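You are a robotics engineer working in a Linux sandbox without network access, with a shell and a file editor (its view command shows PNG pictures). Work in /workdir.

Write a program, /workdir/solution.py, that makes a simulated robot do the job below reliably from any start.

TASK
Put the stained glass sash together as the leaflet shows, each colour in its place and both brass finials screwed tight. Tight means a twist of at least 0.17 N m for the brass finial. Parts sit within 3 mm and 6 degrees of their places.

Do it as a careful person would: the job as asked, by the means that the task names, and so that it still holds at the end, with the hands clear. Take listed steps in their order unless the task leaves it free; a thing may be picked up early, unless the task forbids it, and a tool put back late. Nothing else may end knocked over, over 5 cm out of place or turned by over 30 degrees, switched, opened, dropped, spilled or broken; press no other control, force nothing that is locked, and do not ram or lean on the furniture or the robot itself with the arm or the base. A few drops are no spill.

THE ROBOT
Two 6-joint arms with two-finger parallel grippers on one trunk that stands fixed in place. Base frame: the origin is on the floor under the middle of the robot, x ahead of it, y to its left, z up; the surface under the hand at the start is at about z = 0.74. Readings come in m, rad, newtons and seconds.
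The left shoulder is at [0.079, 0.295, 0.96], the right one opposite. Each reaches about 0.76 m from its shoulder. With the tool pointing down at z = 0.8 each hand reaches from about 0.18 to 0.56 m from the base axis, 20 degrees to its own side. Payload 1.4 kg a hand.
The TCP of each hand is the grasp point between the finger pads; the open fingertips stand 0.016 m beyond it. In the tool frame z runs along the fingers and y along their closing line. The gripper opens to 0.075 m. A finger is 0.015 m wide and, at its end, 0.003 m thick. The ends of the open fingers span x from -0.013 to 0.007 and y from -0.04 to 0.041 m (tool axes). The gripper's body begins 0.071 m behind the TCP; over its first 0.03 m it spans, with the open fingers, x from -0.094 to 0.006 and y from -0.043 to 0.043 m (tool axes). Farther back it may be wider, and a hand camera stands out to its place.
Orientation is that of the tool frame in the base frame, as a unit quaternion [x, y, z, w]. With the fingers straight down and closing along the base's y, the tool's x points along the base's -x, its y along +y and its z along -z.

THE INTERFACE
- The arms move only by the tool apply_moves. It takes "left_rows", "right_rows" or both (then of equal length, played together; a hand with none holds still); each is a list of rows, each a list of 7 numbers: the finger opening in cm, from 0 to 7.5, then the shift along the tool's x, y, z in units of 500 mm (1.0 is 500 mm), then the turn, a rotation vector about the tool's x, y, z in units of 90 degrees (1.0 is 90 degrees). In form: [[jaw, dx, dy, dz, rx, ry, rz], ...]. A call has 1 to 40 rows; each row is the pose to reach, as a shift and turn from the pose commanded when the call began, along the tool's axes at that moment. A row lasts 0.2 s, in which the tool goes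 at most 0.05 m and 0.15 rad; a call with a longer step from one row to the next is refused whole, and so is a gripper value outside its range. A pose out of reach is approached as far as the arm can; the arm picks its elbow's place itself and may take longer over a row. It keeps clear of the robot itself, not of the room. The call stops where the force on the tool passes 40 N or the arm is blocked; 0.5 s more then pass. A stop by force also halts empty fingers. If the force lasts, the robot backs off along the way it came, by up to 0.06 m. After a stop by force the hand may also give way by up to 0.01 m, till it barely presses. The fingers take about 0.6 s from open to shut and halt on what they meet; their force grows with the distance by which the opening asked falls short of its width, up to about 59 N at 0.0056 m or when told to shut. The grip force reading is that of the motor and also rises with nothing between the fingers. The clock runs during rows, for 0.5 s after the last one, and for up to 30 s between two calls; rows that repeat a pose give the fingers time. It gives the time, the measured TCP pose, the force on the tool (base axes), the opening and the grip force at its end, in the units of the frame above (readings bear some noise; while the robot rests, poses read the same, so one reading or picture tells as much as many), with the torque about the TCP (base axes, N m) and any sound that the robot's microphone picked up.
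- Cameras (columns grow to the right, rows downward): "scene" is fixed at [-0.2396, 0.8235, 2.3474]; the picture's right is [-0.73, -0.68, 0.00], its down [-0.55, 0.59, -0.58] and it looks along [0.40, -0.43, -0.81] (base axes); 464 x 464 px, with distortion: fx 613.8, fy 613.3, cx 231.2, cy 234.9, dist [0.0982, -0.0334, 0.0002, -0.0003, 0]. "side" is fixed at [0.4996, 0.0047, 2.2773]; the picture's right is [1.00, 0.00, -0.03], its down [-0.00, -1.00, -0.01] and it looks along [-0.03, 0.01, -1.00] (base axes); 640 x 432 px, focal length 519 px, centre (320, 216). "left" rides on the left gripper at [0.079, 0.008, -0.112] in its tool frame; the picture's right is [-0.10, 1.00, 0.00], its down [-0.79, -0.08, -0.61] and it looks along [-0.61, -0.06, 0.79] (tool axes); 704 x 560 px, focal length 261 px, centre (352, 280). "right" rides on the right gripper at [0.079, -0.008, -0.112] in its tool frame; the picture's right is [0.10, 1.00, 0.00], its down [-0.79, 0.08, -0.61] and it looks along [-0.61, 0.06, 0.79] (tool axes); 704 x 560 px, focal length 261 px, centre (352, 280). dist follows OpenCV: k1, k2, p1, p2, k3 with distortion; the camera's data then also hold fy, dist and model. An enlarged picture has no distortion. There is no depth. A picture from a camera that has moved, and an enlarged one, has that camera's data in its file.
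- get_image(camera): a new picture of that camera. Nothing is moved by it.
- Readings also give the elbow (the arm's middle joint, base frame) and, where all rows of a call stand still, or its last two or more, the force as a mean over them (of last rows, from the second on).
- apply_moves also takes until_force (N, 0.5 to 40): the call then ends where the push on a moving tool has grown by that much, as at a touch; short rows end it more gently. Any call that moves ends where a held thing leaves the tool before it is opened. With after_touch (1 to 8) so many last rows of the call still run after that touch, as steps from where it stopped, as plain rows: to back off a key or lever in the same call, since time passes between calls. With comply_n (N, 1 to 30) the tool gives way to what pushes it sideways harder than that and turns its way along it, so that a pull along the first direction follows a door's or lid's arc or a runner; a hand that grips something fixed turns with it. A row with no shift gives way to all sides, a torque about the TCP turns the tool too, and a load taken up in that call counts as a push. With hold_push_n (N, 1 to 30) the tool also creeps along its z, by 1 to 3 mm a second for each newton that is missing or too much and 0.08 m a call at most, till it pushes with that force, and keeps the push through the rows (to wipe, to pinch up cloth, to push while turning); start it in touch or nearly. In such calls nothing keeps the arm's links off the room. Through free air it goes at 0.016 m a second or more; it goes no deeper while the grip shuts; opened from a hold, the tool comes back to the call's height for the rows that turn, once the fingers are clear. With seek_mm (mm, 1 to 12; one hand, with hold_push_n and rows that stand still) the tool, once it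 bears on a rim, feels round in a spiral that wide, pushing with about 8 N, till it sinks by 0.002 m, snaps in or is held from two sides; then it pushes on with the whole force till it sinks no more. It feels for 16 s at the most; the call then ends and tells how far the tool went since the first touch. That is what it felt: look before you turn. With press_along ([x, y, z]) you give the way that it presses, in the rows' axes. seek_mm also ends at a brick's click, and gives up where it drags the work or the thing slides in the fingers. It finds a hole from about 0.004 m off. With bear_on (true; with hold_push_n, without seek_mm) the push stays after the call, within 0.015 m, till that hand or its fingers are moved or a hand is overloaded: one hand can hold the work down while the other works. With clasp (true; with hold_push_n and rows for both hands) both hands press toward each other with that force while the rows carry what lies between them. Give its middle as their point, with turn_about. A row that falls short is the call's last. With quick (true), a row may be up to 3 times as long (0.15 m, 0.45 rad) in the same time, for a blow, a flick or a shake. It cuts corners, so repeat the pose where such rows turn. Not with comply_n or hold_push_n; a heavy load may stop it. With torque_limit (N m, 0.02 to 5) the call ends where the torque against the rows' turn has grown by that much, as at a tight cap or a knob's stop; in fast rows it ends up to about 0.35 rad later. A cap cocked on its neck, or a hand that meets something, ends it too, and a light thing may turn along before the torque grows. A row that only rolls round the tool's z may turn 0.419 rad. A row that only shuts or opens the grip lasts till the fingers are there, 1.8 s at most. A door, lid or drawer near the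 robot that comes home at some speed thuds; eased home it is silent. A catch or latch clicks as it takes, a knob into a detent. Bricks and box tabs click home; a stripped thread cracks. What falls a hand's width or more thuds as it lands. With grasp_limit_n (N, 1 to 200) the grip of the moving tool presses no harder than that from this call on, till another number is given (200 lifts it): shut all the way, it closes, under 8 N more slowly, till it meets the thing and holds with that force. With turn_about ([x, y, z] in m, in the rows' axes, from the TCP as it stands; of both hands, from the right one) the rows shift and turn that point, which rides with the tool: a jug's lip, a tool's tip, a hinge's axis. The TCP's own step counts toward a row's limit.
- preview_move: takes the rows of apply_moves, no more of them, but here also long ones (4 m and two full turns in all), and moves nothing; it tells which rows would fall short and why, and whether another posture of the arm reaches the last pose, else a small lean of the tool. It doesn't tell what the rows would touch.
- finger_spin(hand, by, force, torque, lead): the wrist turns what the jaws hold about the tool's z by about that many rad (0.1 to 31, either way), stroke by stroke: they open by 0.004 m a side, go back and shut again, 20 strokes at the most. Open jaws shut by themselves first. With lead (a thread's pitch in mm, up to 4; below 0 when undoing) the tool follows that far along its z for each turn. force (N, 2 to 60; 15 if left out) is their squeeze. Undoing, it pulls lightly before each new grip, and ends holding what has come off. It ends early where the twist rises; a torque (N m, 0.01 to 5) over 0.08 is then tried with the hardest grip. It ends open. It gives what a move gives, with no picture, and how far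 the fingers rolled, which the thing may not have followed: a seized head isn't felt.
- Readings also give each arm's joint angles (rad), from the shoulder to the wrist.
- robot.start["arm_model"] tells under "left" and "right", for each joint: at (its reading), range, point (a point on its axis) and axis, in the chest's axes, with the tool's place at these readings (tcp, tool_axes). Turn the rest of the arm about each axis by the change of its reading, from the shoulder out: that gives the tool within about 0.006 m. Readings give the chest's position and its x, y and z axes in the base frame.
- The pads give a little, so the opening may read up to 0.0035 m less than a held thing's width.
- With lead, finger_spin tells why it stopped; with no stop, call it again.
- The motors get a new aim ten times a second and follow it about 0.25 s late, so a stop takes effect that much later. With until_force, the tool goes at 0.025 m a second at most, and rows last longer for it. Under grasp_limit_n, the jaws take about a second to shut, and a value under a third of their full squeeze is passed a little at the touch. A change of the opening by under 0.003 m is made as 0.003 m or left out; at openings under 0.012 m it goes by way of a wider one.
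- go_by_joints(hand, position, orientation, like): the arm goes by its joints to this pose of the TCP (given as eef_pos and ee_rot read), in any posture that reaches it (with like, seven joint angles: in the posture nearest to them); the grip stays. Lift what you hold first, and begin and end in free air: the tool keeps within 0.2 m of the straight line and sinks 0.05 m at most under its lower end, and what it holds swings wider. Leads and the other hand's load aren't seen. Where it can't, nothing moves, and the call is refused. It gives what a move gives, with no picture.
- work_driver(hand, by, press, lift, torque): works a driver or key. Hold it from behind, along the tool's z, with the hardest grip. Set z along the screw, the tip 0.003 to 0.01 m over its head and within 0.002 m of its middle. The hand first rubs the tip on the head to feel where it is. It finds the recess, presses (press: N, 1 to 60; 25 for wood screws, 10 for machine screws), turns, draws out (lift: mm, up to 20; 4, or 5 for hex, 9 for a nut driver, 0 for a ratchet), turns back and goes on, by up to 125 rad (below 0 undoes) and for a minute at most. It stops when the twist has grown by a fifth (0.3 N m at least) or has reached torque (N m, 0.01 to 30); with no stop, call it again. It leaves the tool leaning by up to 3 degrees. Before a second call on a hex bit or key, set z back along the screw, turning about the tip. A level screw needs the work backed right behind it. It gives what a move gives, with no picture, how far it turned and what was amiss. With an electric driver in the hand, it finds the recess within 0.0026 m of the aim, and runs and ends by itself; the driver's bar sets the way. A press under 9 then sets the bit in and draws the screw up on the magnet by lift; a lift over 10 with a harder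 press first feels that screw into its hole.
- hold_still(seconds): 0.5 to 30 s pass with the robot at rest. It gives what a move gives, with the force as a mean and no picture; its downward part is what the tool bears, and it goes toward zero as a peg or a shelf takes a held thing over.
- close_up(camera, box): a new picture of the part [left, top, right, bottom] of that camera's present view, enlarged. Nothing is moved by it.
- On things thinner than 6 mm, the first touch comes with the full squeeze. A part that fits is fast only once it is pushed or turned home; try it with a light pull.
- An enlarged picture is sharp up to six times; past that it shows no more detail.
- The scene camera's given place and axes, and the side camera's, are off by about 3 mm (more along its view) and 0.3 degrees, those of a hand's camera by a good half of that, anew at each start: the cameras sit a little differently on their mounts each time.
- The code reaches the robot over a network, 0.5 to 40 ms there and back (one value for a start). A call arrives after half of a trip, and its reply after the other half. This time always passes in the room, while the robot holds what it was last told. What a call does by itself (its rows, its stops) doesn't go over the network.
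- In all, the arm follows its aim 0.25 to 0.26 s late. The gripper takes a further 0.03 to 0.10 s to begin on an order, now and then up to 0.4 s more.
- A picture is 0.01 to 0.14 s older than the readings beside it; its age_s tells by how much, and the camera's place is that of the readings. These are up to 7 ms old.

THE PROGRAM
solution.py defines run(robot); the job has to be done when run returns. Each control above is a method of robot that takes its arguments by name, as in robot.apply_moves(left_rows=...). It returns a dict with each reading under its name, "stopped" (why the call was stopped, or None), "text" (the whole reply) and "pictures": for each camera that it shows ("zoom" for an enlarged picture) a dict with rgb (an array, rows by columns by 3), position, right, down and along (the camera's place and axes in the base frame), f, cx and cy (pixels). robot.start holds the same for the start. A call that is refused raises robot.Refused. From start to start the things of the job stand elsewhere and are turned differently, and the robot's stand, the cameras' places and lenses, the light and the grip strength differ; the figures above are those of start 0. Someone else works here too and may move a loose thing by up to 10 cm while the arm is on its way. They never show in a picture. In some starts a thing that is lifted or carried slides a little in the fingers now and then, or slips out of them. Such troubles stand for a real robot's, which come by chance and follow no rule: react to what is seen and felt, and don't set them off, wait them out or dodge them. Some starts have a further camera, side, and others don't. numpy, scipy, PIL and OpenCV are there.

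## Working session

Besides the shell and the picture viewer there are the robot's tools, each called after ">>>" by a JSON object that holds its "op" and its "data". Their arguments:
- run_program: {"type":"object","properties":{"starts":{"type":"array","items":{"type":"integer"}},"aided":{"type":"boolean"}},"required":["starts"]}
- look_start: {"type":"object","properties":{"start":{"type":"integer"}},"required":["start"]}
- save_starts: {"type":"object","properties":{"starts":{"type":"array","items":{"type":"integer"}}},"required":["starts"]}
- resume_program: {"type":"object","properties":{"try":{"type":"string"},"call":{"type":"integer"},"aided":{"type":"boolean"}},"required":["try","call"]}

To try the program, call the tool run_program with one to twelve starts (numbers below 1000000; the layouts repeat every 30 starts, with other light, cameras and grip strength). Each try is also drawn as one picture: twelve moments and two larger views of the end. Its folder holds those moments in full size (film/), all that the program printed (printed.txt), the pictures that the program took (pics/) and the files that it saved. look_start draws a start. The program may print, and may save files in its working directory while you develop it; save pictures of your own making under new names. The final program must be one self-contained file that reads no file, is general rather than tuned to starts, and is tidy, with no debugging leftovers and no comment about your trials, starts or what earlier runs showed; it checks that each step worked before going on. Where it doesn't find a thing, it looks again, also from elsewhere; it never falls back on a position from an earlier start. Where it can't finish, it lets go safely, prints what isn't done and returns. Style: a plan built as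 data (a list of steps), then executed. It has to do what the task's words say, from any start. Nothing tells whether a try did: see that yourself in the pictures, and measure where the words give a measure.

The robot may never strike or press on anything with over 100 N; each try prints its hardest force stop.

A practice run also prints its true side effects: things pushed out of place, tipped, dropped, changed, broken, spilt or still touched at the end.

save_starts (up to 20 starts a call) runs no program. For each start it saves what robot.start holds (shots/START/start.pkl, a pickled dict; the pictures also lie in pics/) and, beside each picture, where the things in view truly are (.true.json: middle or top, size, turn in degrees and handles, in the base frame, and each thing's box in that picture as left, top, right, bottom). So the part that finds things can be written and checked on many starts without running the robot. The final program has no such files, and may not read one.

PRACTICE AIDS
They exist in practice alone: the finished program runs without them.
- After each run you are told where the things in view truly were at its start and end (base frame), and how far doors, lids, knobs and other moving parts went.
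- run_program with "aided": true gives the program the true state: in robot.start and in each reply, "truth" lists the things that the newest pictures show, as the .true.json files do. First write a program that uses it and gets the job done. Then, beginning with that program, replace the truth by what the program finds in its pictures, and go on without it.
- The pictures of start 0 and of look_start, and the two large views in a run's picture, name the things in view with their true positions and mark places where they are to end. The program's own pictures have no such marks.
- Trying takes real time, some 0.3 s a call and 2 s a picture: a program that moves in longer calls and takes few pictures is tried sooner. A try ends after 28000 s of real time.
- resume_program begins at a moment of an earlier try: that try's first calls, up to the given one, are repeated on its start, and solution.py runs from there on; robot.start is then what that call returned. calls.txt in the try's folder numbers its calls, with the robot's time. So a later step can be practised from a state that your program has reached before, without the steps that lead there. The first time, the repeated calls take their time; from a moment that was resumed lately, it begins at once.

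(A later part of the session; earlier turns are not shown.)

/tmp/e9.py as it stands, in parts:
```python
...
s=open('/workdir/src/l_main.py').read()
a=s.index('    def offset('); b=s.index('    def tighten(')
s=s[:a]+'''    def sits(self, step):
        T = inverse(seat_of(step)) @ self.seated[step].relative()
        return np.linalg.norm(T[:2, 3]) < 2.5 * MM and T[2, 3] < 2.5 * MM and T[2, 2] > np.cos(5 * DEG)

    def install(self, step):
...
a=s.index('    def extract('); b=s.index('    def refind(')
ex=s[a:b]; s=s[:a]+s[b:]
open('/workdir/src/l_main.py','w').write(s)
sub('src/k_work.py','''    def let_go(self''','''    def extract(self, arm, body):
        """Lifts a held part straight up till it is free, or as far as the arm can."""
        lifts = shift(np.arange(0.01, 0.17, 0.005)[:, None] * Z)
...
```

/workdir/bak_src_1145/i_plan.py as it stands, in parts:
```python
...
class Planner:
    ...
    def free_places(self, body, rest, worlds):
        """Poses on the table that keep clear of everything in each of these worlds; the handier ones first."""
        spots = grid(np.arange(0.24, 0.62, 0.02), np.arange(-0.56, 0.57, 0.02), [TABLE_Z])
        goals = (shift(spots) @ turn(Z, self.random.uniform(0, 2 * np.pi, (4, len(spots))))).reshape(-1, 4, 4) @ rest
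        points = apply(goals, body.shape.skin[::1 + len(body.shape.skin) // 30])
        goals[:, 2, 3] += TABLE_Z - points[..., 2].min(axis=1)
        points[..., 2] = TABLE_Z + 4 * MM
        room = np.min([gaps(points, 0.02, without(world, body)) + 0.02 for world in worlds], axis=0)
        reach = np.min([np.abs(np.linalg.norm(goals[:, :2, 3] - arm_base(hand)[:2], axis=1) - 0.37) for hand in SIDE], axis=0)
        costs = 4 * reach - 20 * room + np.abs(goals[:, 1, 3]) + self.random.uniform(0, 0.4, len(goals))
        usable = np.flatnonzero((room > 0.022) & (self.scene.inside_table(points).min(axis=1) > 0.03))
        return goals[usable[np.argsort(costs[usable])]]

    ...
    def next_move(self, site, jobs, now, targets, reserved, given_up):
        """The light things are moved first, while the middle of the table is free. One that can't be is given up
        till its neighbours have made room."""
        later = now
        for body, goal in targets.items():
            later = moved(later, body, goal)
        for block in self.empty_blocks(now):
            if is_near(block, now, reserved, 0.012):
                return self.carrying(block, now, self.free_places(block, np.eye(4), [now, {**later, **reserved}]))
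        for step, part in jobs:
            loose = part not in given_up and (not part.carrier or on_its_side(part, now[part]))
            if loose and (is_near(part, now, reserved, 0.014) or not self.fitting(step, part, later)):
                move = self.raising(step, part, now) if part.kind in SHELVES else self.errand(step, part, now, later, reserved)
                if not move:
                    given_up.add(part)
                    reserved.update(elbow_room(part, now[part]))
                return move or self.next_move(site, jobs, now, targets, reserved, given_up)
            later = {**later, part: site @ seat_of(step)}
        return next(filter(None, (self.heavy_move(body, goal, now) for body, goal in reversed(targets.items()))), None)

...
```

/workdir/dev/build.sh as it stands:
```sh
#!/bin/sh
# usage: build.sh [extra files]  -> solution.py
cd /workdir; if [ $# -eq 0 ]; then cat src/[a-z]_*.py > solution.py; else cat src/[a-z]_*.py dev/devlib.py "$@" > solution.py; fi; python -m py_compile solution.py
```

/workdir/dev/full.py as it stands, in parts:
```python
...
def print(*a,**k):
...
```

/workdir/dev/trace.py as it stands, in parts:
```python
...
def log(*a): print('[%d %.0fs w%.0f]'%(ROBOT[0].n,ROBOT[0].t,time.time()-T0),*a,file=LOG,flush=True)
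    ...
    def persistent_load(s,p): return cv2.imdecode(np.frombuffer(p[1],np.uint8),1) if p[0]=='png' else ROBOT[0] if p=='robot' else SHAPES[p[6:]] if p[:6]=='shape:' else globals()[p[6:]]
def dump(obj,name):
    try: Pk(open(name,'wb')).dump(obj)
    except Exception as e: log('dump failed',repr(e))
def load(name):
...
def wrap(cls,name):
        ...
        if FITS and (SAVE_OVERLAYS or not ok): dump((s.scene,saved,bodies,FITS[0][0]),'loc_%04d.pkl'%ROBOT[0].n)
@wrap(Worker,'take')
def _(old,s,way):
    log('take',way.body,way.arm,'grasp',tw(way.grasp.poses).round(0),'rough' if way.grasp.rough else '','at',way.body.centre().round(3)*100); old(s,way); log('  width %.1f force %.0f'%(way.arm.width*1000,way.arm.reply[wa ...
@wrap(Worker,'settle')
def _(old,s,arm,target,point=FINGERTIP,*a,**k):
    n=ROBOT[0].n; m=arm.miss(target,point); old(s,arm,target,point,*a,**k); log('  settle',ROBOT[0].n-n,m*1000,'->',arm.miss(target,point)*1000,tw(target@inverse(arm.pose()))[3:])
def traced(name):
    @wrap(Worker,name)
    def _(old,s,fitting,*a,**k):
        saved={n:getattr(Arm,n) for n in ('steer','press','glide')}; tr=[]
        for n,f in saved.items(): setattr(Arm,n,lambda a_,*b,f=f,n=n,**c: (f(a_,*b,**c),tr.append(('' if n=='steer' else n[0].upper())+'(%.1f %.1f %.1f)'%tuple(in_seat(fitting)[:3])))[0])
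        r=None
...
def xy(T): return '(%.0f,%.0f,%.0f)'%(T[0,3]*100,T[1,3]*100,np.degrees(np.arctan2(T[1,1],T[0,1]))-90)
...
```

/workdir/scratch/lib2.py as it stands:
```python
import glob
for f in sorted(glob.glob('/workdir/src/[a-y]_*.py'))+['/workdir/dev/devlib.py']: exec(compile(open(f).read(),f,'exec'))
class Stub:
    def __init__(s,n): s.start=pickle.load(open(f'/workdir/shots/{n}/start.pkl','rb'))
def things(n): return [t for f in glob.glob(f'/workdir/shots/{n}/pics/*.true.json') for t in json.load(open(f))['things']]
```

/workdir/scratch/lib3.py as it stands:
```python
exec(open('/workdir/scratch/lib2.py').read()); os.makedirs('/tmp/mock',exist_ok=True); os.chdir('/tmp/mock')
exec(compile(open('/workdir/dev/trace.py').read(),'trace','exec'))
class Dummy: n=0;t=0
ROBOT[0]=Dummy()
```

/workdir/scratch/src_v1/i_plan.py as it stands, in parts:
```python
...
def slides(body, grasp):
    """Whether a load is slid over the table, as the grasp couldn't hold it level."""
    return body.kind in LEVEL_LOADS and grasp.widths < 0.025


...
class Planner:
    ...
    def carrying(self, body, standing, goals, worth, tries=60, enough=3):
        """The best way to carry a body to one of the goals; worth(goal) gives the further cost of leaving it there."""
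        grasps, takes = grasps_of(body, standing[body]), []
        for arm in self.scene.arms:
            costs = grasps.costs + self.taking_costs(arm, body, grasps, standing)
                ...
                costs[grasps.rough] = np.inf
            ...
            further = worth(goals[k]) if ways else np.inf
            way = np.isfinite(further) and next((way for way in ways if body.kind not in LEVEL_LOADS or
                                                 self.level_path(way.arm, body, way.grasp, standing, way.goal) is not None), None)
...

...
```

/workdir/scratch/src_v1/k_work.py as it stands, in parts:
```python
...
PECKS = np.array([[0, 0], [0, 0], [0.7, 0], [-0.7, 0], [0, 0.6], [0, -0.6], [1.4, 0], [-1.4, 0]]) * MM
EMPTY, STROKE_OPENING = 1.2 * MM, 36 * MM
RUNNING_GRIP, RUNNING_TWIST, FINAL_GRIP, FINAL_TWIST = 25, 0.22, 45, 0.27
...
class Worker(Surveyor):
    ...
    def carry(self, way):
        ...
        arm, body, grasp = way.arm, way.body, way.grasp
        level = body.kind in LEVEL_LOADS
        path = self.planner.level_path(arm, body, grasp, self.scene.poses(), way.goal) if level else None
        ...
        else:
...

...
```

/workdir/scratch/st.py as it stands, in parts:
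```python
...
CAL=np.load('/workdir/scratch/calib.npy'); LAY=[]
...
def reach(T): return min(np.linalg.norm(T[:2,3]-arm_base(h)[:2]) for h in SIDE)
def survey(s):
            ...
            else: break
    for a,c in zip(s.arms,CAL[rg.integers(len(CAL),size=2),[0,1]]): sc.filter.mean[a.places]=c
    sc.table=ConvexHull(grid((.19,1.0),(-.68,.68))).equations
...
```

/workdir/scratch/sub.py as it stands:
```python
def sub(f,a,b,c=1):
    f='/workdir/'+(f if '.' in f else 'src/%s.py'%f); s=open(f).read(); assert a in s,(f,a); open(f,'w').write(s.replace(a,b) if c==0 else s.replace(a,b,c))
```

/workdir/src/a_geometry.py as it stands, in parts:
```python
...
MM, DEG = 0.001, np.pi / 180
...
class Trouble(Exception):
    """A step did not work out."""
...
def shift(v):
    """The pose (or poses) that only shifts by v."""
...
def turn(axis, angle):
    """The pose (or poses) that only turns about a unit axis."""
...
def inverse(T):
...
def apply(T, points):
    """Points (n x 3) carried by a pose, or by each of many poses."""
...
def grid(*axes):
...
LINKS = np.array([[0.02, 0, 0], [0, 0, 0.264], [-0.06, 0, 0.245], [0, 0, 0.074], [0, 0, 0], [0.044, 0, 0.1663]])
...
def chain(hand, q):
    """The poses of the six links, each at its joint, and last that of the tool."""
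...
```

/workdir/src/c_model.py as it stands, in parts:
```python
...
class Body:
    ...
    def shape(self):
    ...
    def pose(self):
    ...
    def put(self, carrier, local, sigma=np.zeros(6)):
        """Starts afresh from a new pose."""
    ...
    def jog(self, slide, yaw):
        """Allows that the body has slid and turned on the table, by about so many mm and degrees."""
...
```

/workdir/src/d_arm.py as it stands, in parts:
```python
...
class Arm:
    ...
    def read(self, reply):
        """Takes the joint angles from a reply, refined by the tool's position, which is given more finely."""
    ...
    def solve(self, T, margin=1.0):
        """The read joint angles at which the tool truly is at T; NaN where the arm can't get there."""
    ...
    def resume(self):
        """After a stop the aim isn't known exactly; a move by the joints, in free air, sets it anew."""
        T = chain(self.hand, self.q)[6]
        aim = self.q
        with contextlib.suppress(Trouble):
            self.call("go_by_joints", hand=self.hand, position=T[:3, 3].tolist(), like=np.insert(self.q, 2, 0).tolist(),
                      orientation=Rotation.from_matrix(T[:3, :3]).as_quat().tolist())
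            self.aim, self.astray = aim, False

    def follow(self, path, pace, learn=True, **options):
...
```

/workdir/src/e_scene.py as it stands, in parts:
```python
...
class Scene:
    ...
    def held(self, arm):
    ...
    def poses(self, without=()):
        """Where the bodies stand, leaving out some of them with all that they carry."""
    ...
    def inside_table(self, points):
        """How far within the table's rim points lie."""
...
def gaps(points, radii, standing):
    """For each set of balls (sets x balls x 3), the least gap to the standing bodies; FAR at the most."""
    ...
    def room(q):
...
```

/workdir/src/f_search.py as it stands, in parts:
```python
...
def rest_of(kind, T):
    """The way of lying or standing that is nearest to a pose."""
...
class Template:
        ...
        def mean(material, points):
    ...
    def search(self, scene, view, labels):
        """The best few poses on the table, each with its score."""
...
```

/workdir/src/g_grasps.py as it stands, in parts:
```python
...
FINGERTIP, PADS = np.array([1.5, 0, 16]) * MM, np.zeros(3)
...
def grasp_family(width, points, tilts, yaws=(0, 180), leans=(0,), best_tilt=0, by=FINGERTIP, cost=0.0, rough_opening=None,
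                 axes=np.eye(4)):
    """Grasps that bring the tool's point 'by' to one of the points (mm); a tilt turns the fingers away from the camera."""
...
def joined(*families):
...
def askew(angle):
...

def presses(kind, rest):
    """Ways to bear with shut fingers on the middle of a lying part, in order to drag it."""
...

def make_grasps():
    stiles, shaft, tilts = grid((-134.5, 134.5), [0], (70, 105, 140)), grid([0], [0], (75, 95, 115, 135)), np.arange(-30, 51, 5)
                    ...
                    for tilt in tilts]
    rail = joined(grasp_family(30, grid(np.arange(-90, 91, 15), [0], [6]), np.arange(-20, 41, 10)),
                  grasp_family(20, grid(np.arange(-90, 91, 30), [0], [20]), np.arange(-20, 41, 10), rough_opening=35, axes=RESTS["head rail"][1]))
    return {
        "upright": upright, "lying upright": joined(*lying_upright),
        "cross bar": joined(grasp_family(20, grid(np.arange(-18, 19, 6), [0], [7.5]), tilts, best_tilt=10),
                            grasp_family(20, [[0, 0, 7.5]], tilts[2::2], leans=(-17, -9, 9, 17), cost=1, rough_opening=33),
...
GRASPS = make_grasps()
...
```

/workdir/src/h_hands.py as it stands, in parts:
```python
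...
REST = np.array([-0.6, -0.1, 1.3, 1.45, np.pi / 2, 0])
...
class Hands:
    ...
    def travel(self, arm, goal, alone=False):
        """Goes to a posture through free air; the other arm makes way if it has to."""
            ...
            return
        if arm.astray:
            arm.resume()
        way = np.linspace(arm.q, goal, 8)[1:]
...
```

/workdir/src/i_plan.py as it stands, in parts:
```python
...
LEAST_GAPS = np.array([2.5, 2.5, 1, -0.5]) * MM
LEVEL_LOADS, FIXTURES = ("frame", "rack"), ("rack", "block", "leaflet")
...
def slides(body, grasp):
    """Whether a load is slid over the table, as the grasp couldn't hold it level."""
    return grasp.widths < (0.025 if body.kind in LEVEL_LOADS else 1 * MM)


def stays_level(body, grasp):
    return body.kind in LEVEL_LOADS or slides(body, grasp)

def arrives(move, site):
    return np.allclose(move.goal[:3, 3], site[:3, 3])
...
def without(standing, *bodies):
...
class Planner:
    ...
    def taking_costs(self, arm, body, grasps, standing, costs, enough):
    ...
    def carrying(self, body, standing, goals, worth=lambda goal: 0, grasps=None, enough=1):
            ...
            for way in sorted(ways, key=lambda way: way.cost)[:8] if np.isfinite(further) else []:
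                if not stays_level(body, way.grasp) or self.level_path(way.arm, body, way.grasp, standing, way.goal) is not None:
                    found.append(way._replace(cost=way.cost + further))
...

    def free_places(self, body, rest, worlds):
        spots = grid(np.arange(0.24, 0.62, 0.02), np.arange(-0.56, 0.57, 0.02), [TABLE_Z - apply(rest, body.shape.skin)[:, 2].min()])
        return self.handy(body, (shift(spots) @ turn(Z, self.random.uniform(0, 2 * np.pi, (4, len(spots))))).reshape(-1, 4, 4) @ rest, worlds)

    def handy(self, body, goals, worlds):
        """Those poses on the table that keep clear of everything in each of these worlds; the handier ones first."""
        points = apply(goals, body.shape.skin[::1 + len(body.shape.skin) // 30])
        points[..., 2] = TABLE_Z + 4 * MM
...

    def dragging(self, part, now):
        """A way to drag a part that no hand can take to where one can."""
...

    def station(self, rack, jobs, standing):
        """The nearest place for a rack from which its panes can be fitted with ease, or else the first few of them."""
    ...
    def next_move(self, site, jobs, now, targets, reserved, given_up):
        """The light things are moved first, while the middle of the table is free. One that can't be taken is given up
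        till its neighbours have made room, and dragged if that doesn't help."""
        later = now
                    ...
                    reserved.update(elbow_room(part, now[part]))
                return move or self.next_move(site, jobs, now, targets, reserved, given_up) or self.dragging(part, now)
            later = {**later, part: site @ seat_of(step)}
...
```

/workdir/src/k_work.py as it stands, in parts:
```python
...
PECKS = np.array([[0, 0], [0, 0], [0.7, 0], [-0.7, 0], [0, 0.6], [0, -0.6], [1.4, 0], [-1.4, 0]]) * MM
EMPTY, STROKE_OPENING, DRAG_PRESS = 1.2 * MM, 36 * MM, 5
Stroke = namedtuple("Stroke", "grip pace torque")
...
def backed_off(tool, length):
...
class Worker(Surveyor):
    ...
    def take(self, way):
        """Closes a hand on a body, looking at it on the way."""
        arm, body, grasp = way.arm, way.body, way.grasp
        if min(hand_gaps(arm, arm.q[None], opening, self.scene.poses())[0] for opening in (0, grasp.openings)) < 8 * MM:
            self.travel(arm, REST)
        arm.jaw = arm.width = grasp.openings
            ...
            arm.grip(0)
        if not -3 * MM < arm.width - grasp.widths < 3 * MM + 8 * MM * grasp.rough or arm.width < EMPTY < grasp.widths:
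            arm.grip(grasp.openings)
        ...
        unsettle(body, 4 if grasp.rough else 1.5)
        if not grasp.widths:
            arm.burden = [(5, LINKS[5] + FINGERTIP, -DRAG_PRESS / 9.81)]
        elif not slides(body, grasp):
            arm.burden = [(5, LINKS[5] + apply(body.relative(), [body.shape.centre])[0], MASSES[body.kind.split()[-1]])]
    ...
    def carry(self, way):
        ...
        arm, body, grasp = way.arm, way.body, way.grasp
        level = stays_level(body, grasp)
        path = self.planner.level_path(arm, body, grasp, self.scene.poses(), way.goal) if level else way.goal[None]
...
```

```bash
cd /workdir; export OMP_NUM_THREADS=1; cat > scratch/lags.py <<'E'
import sys; R=sys.argv[1:]; exec(open('/workdir/scratch/lib3.py').read())
np.set_printoptions(linewidth=200,suppress=True)
if len(R)==1:
  for f in sorted(glob.glob('/workdir/runs/%s/[sf]*_*.pkl'%R[0]),key=lambda f:f[-8:]):
    W=load(f); print(f[-14:],*[(a.hand[0],(a.lags.mean(0)*1000).round(0),(np.ptp(a.lags,axis=0)*500).round(0),a.astray) for a in W.arms])
else:
  for r in sorted(glob.glob('/workdir/runs/03[2-5]_*')):
    L=np.array([[a.lags.mean(0)*1000 for a in load(f).arms] for f in sorted(glob.glob(r+'/state_*.pkl'))]); m=np.abs(L).max(axis=0)
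    if m.max()>9: print(r[-12:],m.round(0).tolist())
E
python scratch/lags.py 035_start325 | sed 's/array//g; s/\. *,/,/g' | cut -c1-200; python scratch/lags.py a b | tail -40; grep -n '!' runs/035_start325/log.txt | grep -v "torque grew" | cut -c1-200 | head
```

```text
state_0000.pkl ('l', ([0, 0, 0, 0, 0, 0.]), ([ 4, 11,  8,  6,  8,  7.]), True) ('r', ([0, 0, 0, 0, 0, 0.]), ([ 4, 11,  8,  6,  8,  7.]), True)
state_0039.pkl ('l', ([-1,  2, -2,  1,  0,  0.]), ([ 4, 10,  8,  6,  8,  7.]), False) ('r', ([ 0, -0, -1, -1,  1, -0.]), ([ 4, 11,  7,  6,  6,  7.]), False)
state_0135.pkl ('l', ([-0,  1, -1, -0,  0,  1.]), ([ 4, 11, 12, 10,  7,  8.]), False) ('r', ([ 1,  0, -3,  1,  0,  0.]), ([ 4, 10,  9,  7,  5,  8.]), False)
state_0167.pkl ('l', ([ 1,  2, -2, -1,  0,  2.]), ([ 4, 12, 11,  9,  7,  8.]), False) ('r', ([ 1,  1, -1, -1,  2, -0.]), ([ 4,  8, 10,  8,  7,  8.]), False)
state_0211.pkl ('l', ([ 2, -1,  0, -2, -1,  1.]), ([ 4, 13, 10,  8,  7,  7.]), False) ('r', ([ 1,  1, -1, -2,  2,  1.]), ([ 3,  7, 10,  8,  7,  7.]), False)
state_0245.pkl ('l', ([ 3, -3,  3, -4,  1,  2.]), ([ 5, 12, 11,  9,  7,  8.]), False) ('r', ([ 1,  1, -1, -2,  2,  1.]), ([ 3,  7, 10,  8,  7,  7.]), False)
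state_0281.pkl ('l', ([ 2, -1,  3, -3, -1,  3.]), ([ 6, 11, 10, 10,  7,  7.]), False) ('r', ([-1,  3, -6,  0, -1,  1.]), ([ 5, 12,  9,  6,  7,  8.]), False)
state_0325.pkl ('l', ([ 1, -1,  4, -4, -1,  2.]), ([ 6, 10,  8,  7,  7,  7.]), False) ('r', ([-1,  3, -6,  0, -2, -0.]), ([ 6, 11, 11,  9,  6,  8.]), False)
state_0354.pkl ('l', ([ 1, -1,  4, -4,  1,  2.]), ([ 5, 10,  8,  8,  7,  8.]), False) ('r', ([-2,  3, -7,  2, -3, -2.]), ([ 5, 11, 11,  9,  6,  9.]), False)
state_0399.pkl ('l', ([ 1,  0,  2, -2,  1,  1.]), ([ 5,  9,  9, 10,  7,  9.]), False) ('r', ([-2,  2, -6,  1, -2, -1.]), ([ 5, 15,  9,  6,  7,  9.]), False)
state_0429.pkl ('l', ([ 2, -1,  3, -5,  2,  2.]), ([ 5, 13, 10, 10,  6,  7.]), False) ('r', ([-3,  2, -4, -0, -2, -2.]), ([ 3, 12,  9,  7,  6,  9.]), False)
state_0461.pkl ('l', ([ 2, -4,  5, -5,  0,  1.]), ([ 4, 14, 10,  9,  6,  7.]), False) ('r', ([-3,  3, -3, -0, -3, -2.]), ([ 3, 10, 12,  9,  8,  8.]), False)
state_0491.pkl ('l', ([ 1, -3,  5, -5,  0, -1.]), ([ 5, 14, 10,  7,  6,  8.]), False) ('r', ([-3,  3, -2, -1, -3, -2.]), ([ 3,  8, 13, 11,  6,  7.]), False)
state_0559.pkl ('l', ([ 0, -2,  3, -4,  1, -0.]), ([ 5, 12, 10,  7,  7,  9.]), False) ('r', ([-3,  4, -9,  4, -0, -1.]), ([ 6, 16, 10,  7,  7,  8.]), False)
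/fail_0569.pkl ('l', ([-0, -4,  5, -4,  0, -0.]), ([ 5, 10,  8,  7,  8,  9.]), False) ('r', ([ -1,   4, -10,   2,  -1,  -0.]), ([ 7, 15,  9,  5,  7,  9.]), True)
/fail_0587.pkl ('l', ([-0, -5,  7, -4, -0, -1.]), ([7, 9, 7, 9, 5, 6.]), False) ('r', ([-1, -2, -9,  2, -1,  1.]), ([ 5, 16, 10,  6,  6,  9.]), True)
state_0637.pkl ('l', ([ 0, -8,  8, -2,  3,  2.]), ([ 9,  9,  5,  9,  9, 11.]), False) ('r', ([-0, -3, -2, -2, -1, -1.]), ([ 6, 17, 10,  7,  5,  9.]), False)
state_0664.pkl ('l', ([ 1, -8,  7, -1,  3,  4.]), ([ 9,  9,  4,  8,  9, 13.]), False) ('r', ([-0, -0, -2, -5, -2,  0.]), ([ 5,  9, 10, 11,  5,  8.]), False)
state_0818.pkl ('l', ([ 1, -9,  7,  1,  3,  2.]), ([11,  8,  4,  7, 12, 14.]), False) ('r', ([-1, -2, -2, -1, -2,  2.]), ([ 3, 10,  9,  5,  7,  9.]), True)
/fail_0969.pkl ('l', ([ -4, -21,  13,  -5,  -1,   6.]), ([5, 6, 9, 9, 9, 6.]), False) ('r', ([-0, -3, -1, -1, -2,  0.]), ([ 4, 10,  8,  5,  7,  8.]), False)
/fail_0991.pkl ('l', ([ -4, -17,  17, -12,  -3,   5.]), ([ 4, 13,  5,  8,  7,  5.]), True) ('r', ([ 0, -1, -0, -0, -1, -0.]), ([4, 8, 8, 6, 7, 8.]), False)
state_1037.pkl ('l', ([-0, -2, -0, -2, -1,  1.]), ([ 6, 10, 10,  8, 10,  5.]), False) ('r', ([ 1,  0,  1,  1, -2, -0.]), ([6, 6, 6, 7, 8, 7.]), False)
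state_1171.pkl ('l', ([ 1, -1, -3,  2, -2,  1.]), ([ 4, 11, 10,  7,  9,  8.]), True) ('r', ([ 1, -3, -1,  3, -1, -1.]), ([7, 8, 8, 7, 7, 8.]), False)
state_1174.pkl ('l', ([ 0, -1, -1,  1, -4,  0.]), ([ 5, 11,  8,  6,  8,  9.]), False) ('r', ([ 1, -4, -1,  3, -2, -2.]), ([7, 7, 9, 7, 6, 9.]), False)
032_start205 [[4.0, 5.0, 9.0, 7.0, 5.0, 5.0], [5.0, 7.0, 14.0, 6.0, 5.0, 10.0]]
032_start207 [[4.0, 6.0, 6.0, 8.0, 3.0, 5.0], [3.0, 4.0, 10.0, 7.0, 2.0, 4.0]]
032_start229 [[3.0, 3.0, 9.0, 9.0, 3.0, 2.0], [2.0, 2.0, 5.0, 5.0, 4.0, 2.0]]
032_start232 [[4.0, 7.0, 15.0, 5.0, 6.0, 3.0], [3.0, 3.0, 7.0, 5.0, 2.0, 3.0]]
033_start245 [[7.0, 8.0, 5.0, 3.0, 5.0, 9.0], [4.0, 4.0, 3.0, 5.0, 4.0, 3.0]]
033_start248 [[4.0, 6.0, 9.0, 8.0, 4.0, 8.0], [3.0, 5.0, 5.0, 4.0, 3.0, 4.0]]
033_start253 [[3.0, 6.0, 9.0, 5.0, 9.0, 3.0], [1.0, 4.0, 11.0, 7.0, 2.0, 3.0]]
033_start256 [[2.0, 11.0, 9.0, 11.0, 5.0, 3.0], [2.0, 3.0, 3.0, 6.0, 2.0, 3.0]]
033_start261 [[4.0, 7.0, 9.0, 5.0, 3.0, 6.0], [3.0, 5.0, 7.0, 7.0, 3.0, 5.0]]
034_start249 [[8.0, 10.0, 5.0, 8.0, 3.0, 4.0], [2.0, 4.0, 3.0, 2.0, 3.0, 2.0]]
034_start268 [[2.0, 3.0, 3.0, 6.0, 2.0, 1.0], [2.0, 4.0, 10.0, 10.0, 4.0, 4.0]]
034_start280 [[10.0, 12.0, 11.0, 2.0, 1.0, 5.0], [1.0, 4.0, 2.0, 3.0, 2.0, 4.0]]
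035_start300 [[3.0, 5.0, 11.0, 9.0, 6.0, 2.0], [2.0, 3.0, 2.0, 3.0, 3.0, 3.0]]
035_start314 [[2.0, 12.0, 8.0, 9.0, 3.0, 4.0], [4.0, 2.0, 5.0, 6.0, 2.0, 4.0]]
259:[569 953s w1869]    ! apply_moves stopped in row 5 (right hand): the held thing left the tool; the commanded pose is now the measured one
270:[587 978s w1903]    ! apply_moves stopped in row 4 (right hand): the held thing left the tool; the commanded pose is now the measured one
355:[803 1373s w2677]    ! apply_moves stopped in row 21 (right hand): the held thing left the tool; the commanded pose is now the measured one
413:[991 1576s w2979]    ! apply_moves stopped in row 1 (left hand): the held thing left the tool; the commanded pose is now the measured one
```

```bash
cd /workdir; python - <<'E'
import glob,re,numpy as np
for f in sorted(glob.glob('/workdir/runs/0[23][0-9]_*/log.txt')):
    L=open(f).read().split('\n'); last=None
    for i,l in enumerate(L):
        m=re.search(r'\] take (.*) (left|right) hand .* at \[(.*)\]',l)
        if m: last=(m[1],np.array(m[3].split(),float)); n=sum('] take ' in x for x in L[:i])
        if '###' in l and 'take' in L[i+1].split('>')[-2:][0]+L[i+1].split('>')[-1] and last:
            for k in L[i+1:i+150]:
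                m=re.search(r'\] take (.*) (left|right) hand .* at \[(.*)\]',k)
                if m and m[1]==last[0]:
                    p=np.array(m[3].split(),float); r=lambda p:np.hypot(p[0]-6,abs(p[1])-30)
                    print(f.split('/')[3],n,last[0],last[1][:2],'->',p[:2],'d %.1f reach %.0f->%.0f'%(np.linalg.norm((p-last[1])[:2]),r(last[1]),r(p))); break
            else: print(f.split('/')[3],n,last,'?')
E
```

```text
021_start60 2 finial [37.9 17.5] -> [61.5 -5.4] d 32.9 reach 34->61
021_start61 19 finial [ 37.9 -10.1] -> [25.9 12.1] d 25.2 reach 38->27
021_start62 0 cross bar [57.2 -0.2] -> [60.1 -5.1] d 5.7 reach 59->60
021_start64 10 blue pane [49.8 18.6] -> [49.7 18.6] d 0.1 reach 45->45
023_start110 5 finial [ 66.6 -30.6] -> [ 74.9 -24. ] d 10.6 reach 61->69
023_start90 3 rack [63.7 29.5] -> [64.9 27.6] d 2.2 reach 58->59
023_start90 4 rack [64.9 27.6] -> [63.8 27.5] d 1.1 reach 59->58
023_start90 5 rack [63.8 27.5] -> [63.8 27.5] d 0.0 reach 58->58
023_start90 6 rack [63.8 27.5] -> [64.6 27.2] d 0.9 reach 58->59
023_start90 9 upright [33.5 45.5] -> [35.9 44.1] d 2.8 reach 32->33
023_start90 10 upright [35.9 44.1] -> [33.9 45.3] d 2.3 reach 33->32
023_start90 11 upright [33.9 45.3] -> [36.2 44.8] d 2.4 reach 32->34
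023_start90 12 upright [36.2 44.8] -> [34.1 45.1] d 2.1 reach 34->32
023_start90 13 upright [34.1 45.1] -> [33.6 45.2] d 0.5 reach 32->32
023_start90 14 upright [33.6 45.2] -> [36.1 43.7] d 2.9 reach 32->33
023_start98 2 finial [ 39.5 -12.9] -> [ 32.9 -11.1] d 6.8 reach 38->33
023_start99 3 finial [43.1 58.3] -> [42.  58.5] d 1.1 reach 47->46
023_start99 18 green pane [57.7 37.9] -> [56.5 38. ] d 1.2 reach 52->51
023_start99 20 green pane [56.5 38. ] -> [55.6 37.9] d 0.9 reach 51->50
023_start99 25 head rail [ 41.9 -48.1] -> [ 53.3 -28.6] d 22.6 reach 40->47
025_start128 1 ('head rail', array([32.6, -6.6, 75. ])) ?
025_start131 1 cross bar [38.1  1.8] -> [40.5 -5.6] d 7.8 reach 43->42
025_start135 12 cross bar [ 40.  -38.1] -> [ 39.1 -32.4] d 5.8 reach 35->33
025_start141 2 cross bar [61.  24.2] -> [61.2 24.4] d 0.3 reach 55->55
025_start141 14 cross bar [35.9 52. ] -> [37.6 46.4] d 5.9 reach 37->36
025_start146 1 head rail [ 37.2 -29.2] -> [ 36.4 -22.7] d 6.5 reach 31->31
025_start146 17 blue pane [36.5 17.8] -> [36.2 18.1] d 0.4 reach 33->32
026_start155 22 ('yellow pane', array([ 50.3, -26.1,  78.4])) ?
026_start157 5 ('upright', array([48.1,  2.8, 75.9])) ?
026_start159 3 finial [42.2 58.7] -> [49.3 58.1] d 7.1 reach 46->52
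026_start159 12 red pane [45.3 -8.9] -> [44.6 -8.1] d 1.1 reach 45->44
026_start159 23 green pane [56.5 38.1] -> [55.8 38.1] d 0.7 reach 51->50
026_start168 6 upright [41.5 33.2] -> [41.  33.8] d 0.8 reach 36->35
026_start168 7 upright [41.  33.8] -> [41.1 34. ] d 0.2 reach 35->35
026_start168 8 ('upright', array([41.1, 34. , 78.3])) ?
026_start169 3 finial [60.1 36.5] -> [59.7 36.5] d 0.4 reach 54->54
026_start169 4 finial [59.7 36.5] -> [59.7 36.5] d 0.0 reach 54->54
026_start169 5 ('finial', array([59.7, 36.5, 75.2])) ?
026_start172 2 cross bar [59.8 10. ] -> [59.7 10. ] d 0.1 reach 57->57
026_start172 3 cross bar [59.7 10. ] -> [60.4  9.7] d 0.8 reach 57->58
026_start172 4 cross bar [60.4  9.7] -> [59.4 10. ] d 1.0 reach 58->57
026_start172 5 cross bar [59.4 10. ] -> [59.7 10. ] d 0.3 reach 57->57
026_start172 6 cross bar [59.7 10. ] -> [60.6  9.7] d 0.9 reach 57->58
026_start172 7 ('cross bar', array([60.6,  9.7, 74.7])) ?
030_start135 2 ('finial', array([ 55.1, -13.1,  75.2])) ?
030_start183 9 cross bar [ 51.  -12.1] -> [ 57.9 -18.2] d 9.2 reach 48->53
030_start183 20 finial [35.7 53.1] -> [35.6 51.8] d 1.3 reach 38->37
030_start190 2 head rail [43.9 -4.9] -> [38.2 -8.6] d 6.8 reach 45->39
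030_start191 20 finial [ 29.6 -10.6] -> [39.5 22.3] d 34.4 reach 31->34
030_start197 0 cross bar [54.9  1.1] -> [62.3 -4.3] d 9.2 reach 57->62
030_start197 3 finial [66.5  1.6] -> [65.   3.6] d 2.5 reach 67->65
030_start197 4 finial [65.   3.6] -> [64.8  3.4] d 0.3 reach 65->65
030_start197 5 ('finial', array([64.8,  3.4, 75.2])) ?
030_start200 3 head rail [32.1 -6. ] -> [38.8 -7.7] d 6.9 reach 35->40
030_start205 14 cross bar [43.6 10.9] -> [43.6 10.9] d 0.0 reach 42->42
030_start205 15 cross bar [43.6 10.9] -> [43.6 10.9] d 0.0 reach 42->42
030_start205 16 ('cross bar', array([43.6, 10.9, 74.7])) ?
032_start135 2 ('finial', array([ 55. , -13.1,  75.2])) ?
032_start169 2 ('finial', array([61.8, 36.1, 75.2])) ?
032_start197 9 cross bar [ 55.5 -10. ] -> [41.1 -1.7] d 16.6 reach 53->45
032_start228 12 cross bar [29.  29.3] -> [29.6 22.5] d 6.8 reach 23->25
032_start239 15 head rail [ 40.  -50.1] -> [ 33.7 -51.5] d 6.5 reach 39->35
033_start135 2 finial [ 54.9 -13.1] -> [ 58.6 -19.3] d 7.2 reach 52->54
033_start240 10 cross bar [ 40.6 -33.9] -> [ 38.  -26.6] d 7.7 reach 35->32
033_start241 3 head rail [30.3  3.3] -> [27.2 -3.1] d 7.1 reach 36->34
033_start245 18 head rail [ 50.  -46.2] -> [ 47.1 -46.9] d 3.0 reach 47->44
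033_start246 11 cross bar [ 55.4 -19.4] -> [ 61.2 -20.6] d 5.9 reach 51->56
033_start249 9 finial [26.  -0.6] -> [27.2 -7.4] d 6.9 reach 36->31
033_start252 0 cross bar [44.9  5.5] -> [45.1 -0.4] d 5.9 reach 46->49
033_start253 0 cross bar [36.7  5.8] -> [35.2  0.1] d 5.9 reach 39->42
034_start264 1 cross bar [63.8 21.8] -> [67.2 25.5] d 5.0 reach 58->61
034_start271 3 head rail [30.3  3.4] -> [37.3  8. ] d 8.4 reach 36->38
034_start277 10 blue pane [ 51.3 -22. ] -> [ 51.3 -22. ] d 0.0 reach 46->46
034_start280 18 ('red pane', array([ 55.5, -30.6,  74.4])) ?
035_start311 0 cross bar [61.5 -9. ] -> [ 60.  -16.6] d 7.7 reach 59->56
035_start315 14 cross bar [ 41.8 -38.1] -> [ 40.4 -32.7] d 5.6 reach 37->35
035_start322 15 head rail [ 49.8 -50.1] -> [ 59.4 -53.2] d 10.1 reach 48->58
```

```bash
cd /workdir; export OMP_NUM_THREADS=1; python - <<'E'
exec(open('/workdir/scratch/sub.py').read())
sub('g_grasps','''    rail = joined(grasp_family(30, grid(np.arange(-90, 91, 15), [0], [6]), np.arange(-20, 41, 10)),
''','''    rail = joined(grasp_family(30, grid(np.arange(-90, 91, 15), [0], [6]), np.arange(-20, 41, 10)),
                  grasp_family(30, grid((-60, 0, 60), [0], [10.5]), (-10, 10, 30), leans=(-20, -10, 10, 20), cost=1, rough_opening=46),
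                  grasp_family(30, grid((-60, 0, 60), [0], [10]), (20, 35, 45), askew(20), (-14, 0, 14), cost=2, rough_opening=58),
                  grasp_family(30, grid((-60, 0, 60), [0], [11]), (35, 45), askew(35), (-8, 0, 8), cost=4, rough_opening=72),
''')
sub('d_arm','''        """After a stop the aim isn't known exactly; a move by the joints, in free air, sets it anew."""
        T = chain(self.hand, self.q)[6]
        aim = self.q
''','''        """After a stop or many steps the aim isn't known exactly; a move by the joints, in free air, sets it anew."""
        T, aim = chain(self.hand, self.q)[6], self.q
''')
sub('d_arm','''            self.aim, self.astray = aim, False
''','''            self.aim, self.lags, self.astray = aim, self.lags - self.lags.mean(axis=0), False
''')
sub('h_hands','''        if arm.astray:
''','''        if arm.astray or np.abs(arm.lags.mean(axis=0)).max() > 0.004 and not self.scene.held(arm):
''')
E
cat > scratch/mv.py <<'E'
# how often can a loose part be taken after someone has moved it by 5..10 cm?
import sys; A=sys.argv[1:]; sys.argv=sys.argv[:1]
exec(open('/workdir/scratch/lib3.py').read()); import collections
rg=np.random.default_rng(1); tot=collections.Counter(); bad=collections.defaultdict(list); t0=time.time()
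for r in sorted(glob.glob('/workdir/runs/03[2-5]_*'))[int(A[0])::int(A[1])]:
    fs=sorted(glob.glob(r+'/state_*.pkl'))
    for which,f in (('first',fs[1]),('later',fs[min(7,len(fs)-1)])):
        W=load(f); P=W.planner; P.least_gap=LEAST_GAPS[-1]; now=W.scene.poses()
        for b in [b for b in now if not b.carrier and b.kind in('cross bar','finial','head rail')]:
            for i in range(4):
                for _ in range(50):
                    a=rg.uniform(0,7); T=shift([*(rg.uniform(.05,.1)*np.array([np.cos(a),np.sin(a)])),0])@now[b]@inverse(rest_of(b.kind,now[b]))@turn(Z,rg.normal(0,.2))@rest_of(b.kind,now[b]); p=apply(T,b.shape.skin)
                    if gaps(p[None],0,without(now,b))[0]>.008 and W.scene.inside_table(p).min()>.01: break
                else: continue
                g=GRASPS[b.kind]; st={**now,b:T}; tot[which,b.kind]+=1
                if not any(np.isfinite(P.taking_costs(arm,b,g,st,g.costs,1)).any() for arm in W.arms):
                    alone=any(np.isfinite(P.taking_costs(arm,b,g,{b:T},g.costs,1)).any() for arm in W.arms)
                    light=any(np.isfinite(P.taking_costs(arm,b,g,{k:v for k,v in st.items() if k is b or k.kind not in('cross bar','finial','head rail')},g.costs,1)).any() for arm in W.arms)
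                    c=apply(T,[b.shape.centre])[0]; near=min(without(st,b),key=lambda o:gaps(p[None],0,{o:st[o]})[0])
                    bad[which,b.kind].append('%s(%.0f,%.0f r%.0f%s)'%('L' if light else 'C' if alone else 'F',c[0]*100,c[1]*100,np.hypot(c[0]-.06,abs(c[1])-.3)*100,' '+near.kind[:3] if alone else ''))
for k in tot: print(k,len(bad[k]),'/',tot[k],collections.Counter(x[0] for x in bad[k]),' '.join(x for x in bad[k] if x[0]!='L')[:900])
print(time.time()-t0)
E
python scratch/mv.py 0 2 | tail -12
```

```text
('first', 'head rail') 0 / 96 Counter() 
('first', 'cross bar') 19 / 288 Counter({'F': 9, 'C': 7, 'L': 3}) F(77,-13 r73) F(72,-0 r72) F(77,8 r74) C(70,0 r71 fra) C(69,18 r64 rac) C(69,17 r64 rac) F(78,-8 r75) F(77,-2 r76) C(70,16 r65 fra) C(72,27 r66 fra) C(67,22 r62 fra) F(75,-3 r75) F(75,-11 r72) F(74,10 r71) C(67,1 r67 fin) F(71,3 r70)
('first', 'finial') 12 / 192 Counter({'F': 11, 'C': 1}) F(72,-2 r71) F(72,2 r72) F(70,-2 r70) F(77,1 r76) F(74,-1 r74) F(73,-4 r72) F(78,27 r72) F(79,23 r74) F(79,28 r73) F(78,30 r72) F(73,32 r67) C(67,2 r68 fra)
('later', 'head rail') 0 / 95 Counter() 
('later', 'cross bar') 10 / 288 Counter({'F': 10}) F(79,-1 r79) F(75,-2 r75) F(78,-1 r78) F(80,-4 r79) F(80,-6 r78) F(75,-14 r71) F(76,3 r75) F(76,-10 r73) F(78,-3 r77) F(75,-2 r75)
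('later', 'finial') 1 / 192 Counter({'C': 1}) C(69,19 r64 rac)
18.12716054916382
```

```bash
cd /workdir; grep -n -A22 "CARRY head rail" runs/035_start322/log.txt | tail -34 | cut -c1-200; grep -l "grasp.*rough" runs/034_*/log.txt | head -3; grep -B3 -A8 "width -\?[01]\.[0-9] force" runs/034_*/log.txt | grep -e take -e 'down at' -e CARRY -e width | cut -c1-200 | head -20
```

```text
224-[479 769s w1390]   look r head rail 0.72 d[-0.2  0.9  0.  -0.  -0.   0. ]
225-[481 771s w1392]   look r head rail 0.68 d[ 0.5  0.1  0.  -0.   0.   0.1]
226-[483 772s w1394]   settle 1 [-1.77  0.71 -2.01] -> [-0.35 -0.09 -0.85] [-0.07  0.04  0.23]
227-[484 773s w1394]   width 0.0 force 43
228-[493 790s w1412]   LOST r head rail 0.01/0.01/0.01/0.01 d[0. 0. 0. 0. 0. 0.]
229-[493 790s w1412] ### Couldn't set in the head rail at 0 mm yet: the head rail isn't where it was.
230-[493 790s w1412]     at install > fetch > prepare > carry > set_down > locate
231-[497 800s w1430]   LOST lr head rail 0.01/0.01/0.01/0.01 d[0. 0. 0. 0. 0. 0.]
232-[499 806s w1439]  overview left hand 0.64 ['head rail']
233-[500 806s w1442]   prove head rail True [ 59. -53.] 71 [ 588.38 -528.39  750.  ] [0. 0. 1.]
234-[500 806s w1443] site (37,-2,-270) bad 0 0s heaR~
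235:[500 806s w1443] CARRY head rail to (53,-47,-117)
236-[500 806s w1443] take head rail right hand grasp [   3.   -5.   42. -143.   82.   32.] rough at [ 58.8 -52.8  75. ]
237-[502 811s w1445]   look r head rail 0.72 d[ 0.3 -0.2  0.   0.   0.   0. ]
238-[504 812s w1447]   look r head rail 0.65 d[ 0.  0.  0.  0.  0. -0.]
239-[505 813s w1448]   settle 0 [ 1.    0.14 -0.37] -> [ 1.    0.14 -0.37] [-0.17 -0.25 -0.04]
240-[506 814s w1448]   width 0.0 force 43
241-[514 829s w1460]   LOST r head rail 0.01/0.01/0.01/0.01 d[0. 0. 0. 0. 0. 0.]
242-[514 829s w1460] ### Couldn't set in the head rail at 0 mm yet: the head rail isn't where it was.
243-[514 829s w1460]     at install > fetch > prepare > carry > set_down > locate
244-[514 829s w1460] Traceback (most recent call last):
245-  File "solution.py", line 2529, in achieve
246-    task.action(self, *task.arguments)
247-    ~~~~~~~~~~~^^^^^^^^^^^^^^^^^^^^^^^
248-  File "solution.py", line 2430, in install
249-    way = self.fetch(step)
250-  File "solution.py", line 2420, in fetch
251-    self.prepare()
252-    ~~~~~~~~~~~~^^
253-  File "solution.py", line 2406, in prepare
254-    self.carry(move)
255-    ~~~~~~~~~~^^^^^^
256-  File "solution.py", line 2635, in <lambda>
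257-    old=getattr(cls,name); setattr(cls,name,lambda s,*a,**k: f(old,s,*a,**k)); return f
runs/034_start135/log.txt
runs/034_start249/log.txt
runs/034_start263/log.txt
runs/034_start135/log.txt:[156 303s w710]   width 0.0 force 44
runs/034_start273/log.txt:[198 376s w849]   width 0.0 force 42
runs/034_start273/log.txt-[214 405s w886] take upright left hand grasp [  0.   0. 115. 119. 119. -16.]  at [45.2 41.3 82.8]
```

```bash
cd /workdir; export OMP_NUM_THREADS=1; cp -r src bak_src_1500; python - <<'E'
exec(open('/workdir/scratch/sub.py').read())
import re
def cut(f,a,b):
    p='/workdir/src/%s.py'%f; s=open(p).read(); i=s.index(a); j=s.index(b,i); open(p,'w').write(s[:i]+s[j:])
cut('g_grasps','def presses(','def make_grasps')
cut('i_plan','    def dragging(','    def station(')
cut('i_plan','def stays_level(','def arrives(')
sub('i_plan',"    return grasp.widths < (0.025 if body.kind in LEVEL_LOADS else 1 * MM)","    return body.kind in LEVEL_LOADS and grasp.widths < 0.025")
sub('i_plan',"if not stays_level(body, way.grasp) or","if body.kind not in LEVEL_LOADS or")
sub('i_plan',''' or self.dragging(part, now)''','')
sub('i_plan',"till its neighbours have made room, and dragged if that doesn't help.","till its neighbours have made room.")
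sub('i_plan','''    def free_places(self, body, rest, worlds):
''','''    def free_places(self, body, rest, worlds):
        """Poses on the table that keep clear of everything in each of these worlds; the handier ones first."""
''')
sub('i_plan','''        return self.handy(body, (shift(spots) @ turn(Z, self.random.uniform(0, 2 * np.pi, (4, len(spots))))).reshape(-1, 4, 4) @ rest, worlds)

    def handy(self, body, goals, worlds):
        """Those poses on the table that keep clear of everything in each of these worlds; the handier ones first."""
''','''        goals = (shift(spots) @ turn(Z, self.random.uniform(0, 2 * np.pi, (4, len(spots))))).reshape(-1, 4, 4) @ rest
''')
sub('k_work','EMPTY, STROKE_OPENING, DRAG_PRESS = 1.2 * MM, 36 * MM, 5','EMPTY, STROKE_OPENING = 1.2 * MM, 36 * MM')
sub('k_work','arm.width < EMPTY < grasp.widths','arm.width < EMPTY')
sub('k_work','''        if not grasp.widths:
            arm.burden = [(5, LINKS[5] + FINGERTIP, -DRAG_PRESS / 9.81)]
        elif not slides(body, grasp):''','''        if not slides(body, grasp):''')
sub('k_work','level = stays_level(body, grasp)','level = body.kind in LEVEL_LOADS')
sub('k_work','''        arm, body, grasp = way.arm, way.body, way.grasp
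        level = body.kind in LEVEL_LOADS
''','''        arm, body, grasp, level = way.arm, way.body, way.grasp, way.body.kind in LEVEL_LOADS
''')
E
grep -n "stays_level\|drag\|presses(\|handy" src/*.py
python - <<'E'
p='/workdir/scratch/st.py'; s=open(p).read()
s=s.replace("def dump(obj,name):","""@wrap(Worker,'take')
def _(old,s,way):
    b=way.body; rg=s.rg
    if 'm' in MODE and not hasattr(s,'moved') and not b.carrier and b.kind in('finial','cross bar','head rail') and rg.uniform()<.2:
        now=s.scene.poses(); s.travel(way.arm,way.arm.solve(backed_off(b.pose()@way.grasp.poses,.045),margin=.7))
        for _ in range(50):
            a=rg.uniform(0,7); T=shift([*(rg.uniform(.05,.1)*np.array([np.cos(a),np.sin(a)])),0])@now[b]@inverse(rest_of(b.kind,now[b]))@turn(Z,rg.normal(0,.2))@rest_of(b.kind,now[b]); p=apply(T,b.shape.skin)
            if gaps(p[None],0,without(now,b))[0]>.008 and s.scene.inside_table(p).min()>.01:
                s.moved=1; s.travel(way.arm,REST); b.put(None,T); b.jog(1,1); log('MOVED',b,xy(T)); raise Trouble('dropped/moved %s r%.0f'%(b.kind,100*reach(T)))
    old(s,way)
def dump(obj,name):""").replace("for a,c in zip(s.arms,CAL","for a in s.arms: a.camera.local=a.camera.local\n    for a,c in zip(s.arms,CAL")
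open(p,'w').write(s)
E
sh dev/build.sh dev/trace.py dev/full.py; (python scratch/st.py rm 0:15 > /tmp/a.out 2>&1 &  python scratch/st.py rm 15:30 > /tmp/b.out 2>&1; wait) & sleep 570; cat /tmp/a.out /tmp/b.out | cut -c1-150
```

```text
rm 0 OK 549 51s ['dropped/moved head rail r30']
rm 1 OK 546 52s ['dropped/moved cross bar r51']
rm 2 OK 550 58s ['dropped/moved head rail r36']
rm 3 OK 516 43s ['dropped/moved cross bar r41']
rm 4 OK 551 53s ['dropped/moved finial r46']
rm 5 OK 524 60s ['dropped/moved cross bar r51']
rm 6 OK 528 50s ['dropped/moved finial r42']
rm 7 OK 502 43s ['dropped/moved head rail r21']
rm 8 OK 514 60s ['dropped/moved finial r28']
rm 9 OK 551 55s ['dropped/moved head rail r43']
rm 15 OK 570 64s ['dropped/moved head rail r32']
rm 16 OK 529 68s ['dropped/moved finial r27']
rm 17 OK 516 54s ['dropped/moved cross bar r61']
rm 18 OK 532 44s ['dropped/moved cross bar r41']
rm 19 OK 529 44s ['dropped/moved finial r53']
rm 20 OK 594 62s ['dropped/moved cross bar r43']
rm 21 OK 541 63s ['dropped/moved cross bar r54']
rm 22 OK 517 53s ['dropped/moved cross bar r54']
rm 23 OK 531 54s ['dropped/moved cross bar r45']
```

```bash
cd /workdir; sh dev/build.sh dev/trace.py dev/full.py dev/drop.py
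```

```text
(no output)
```

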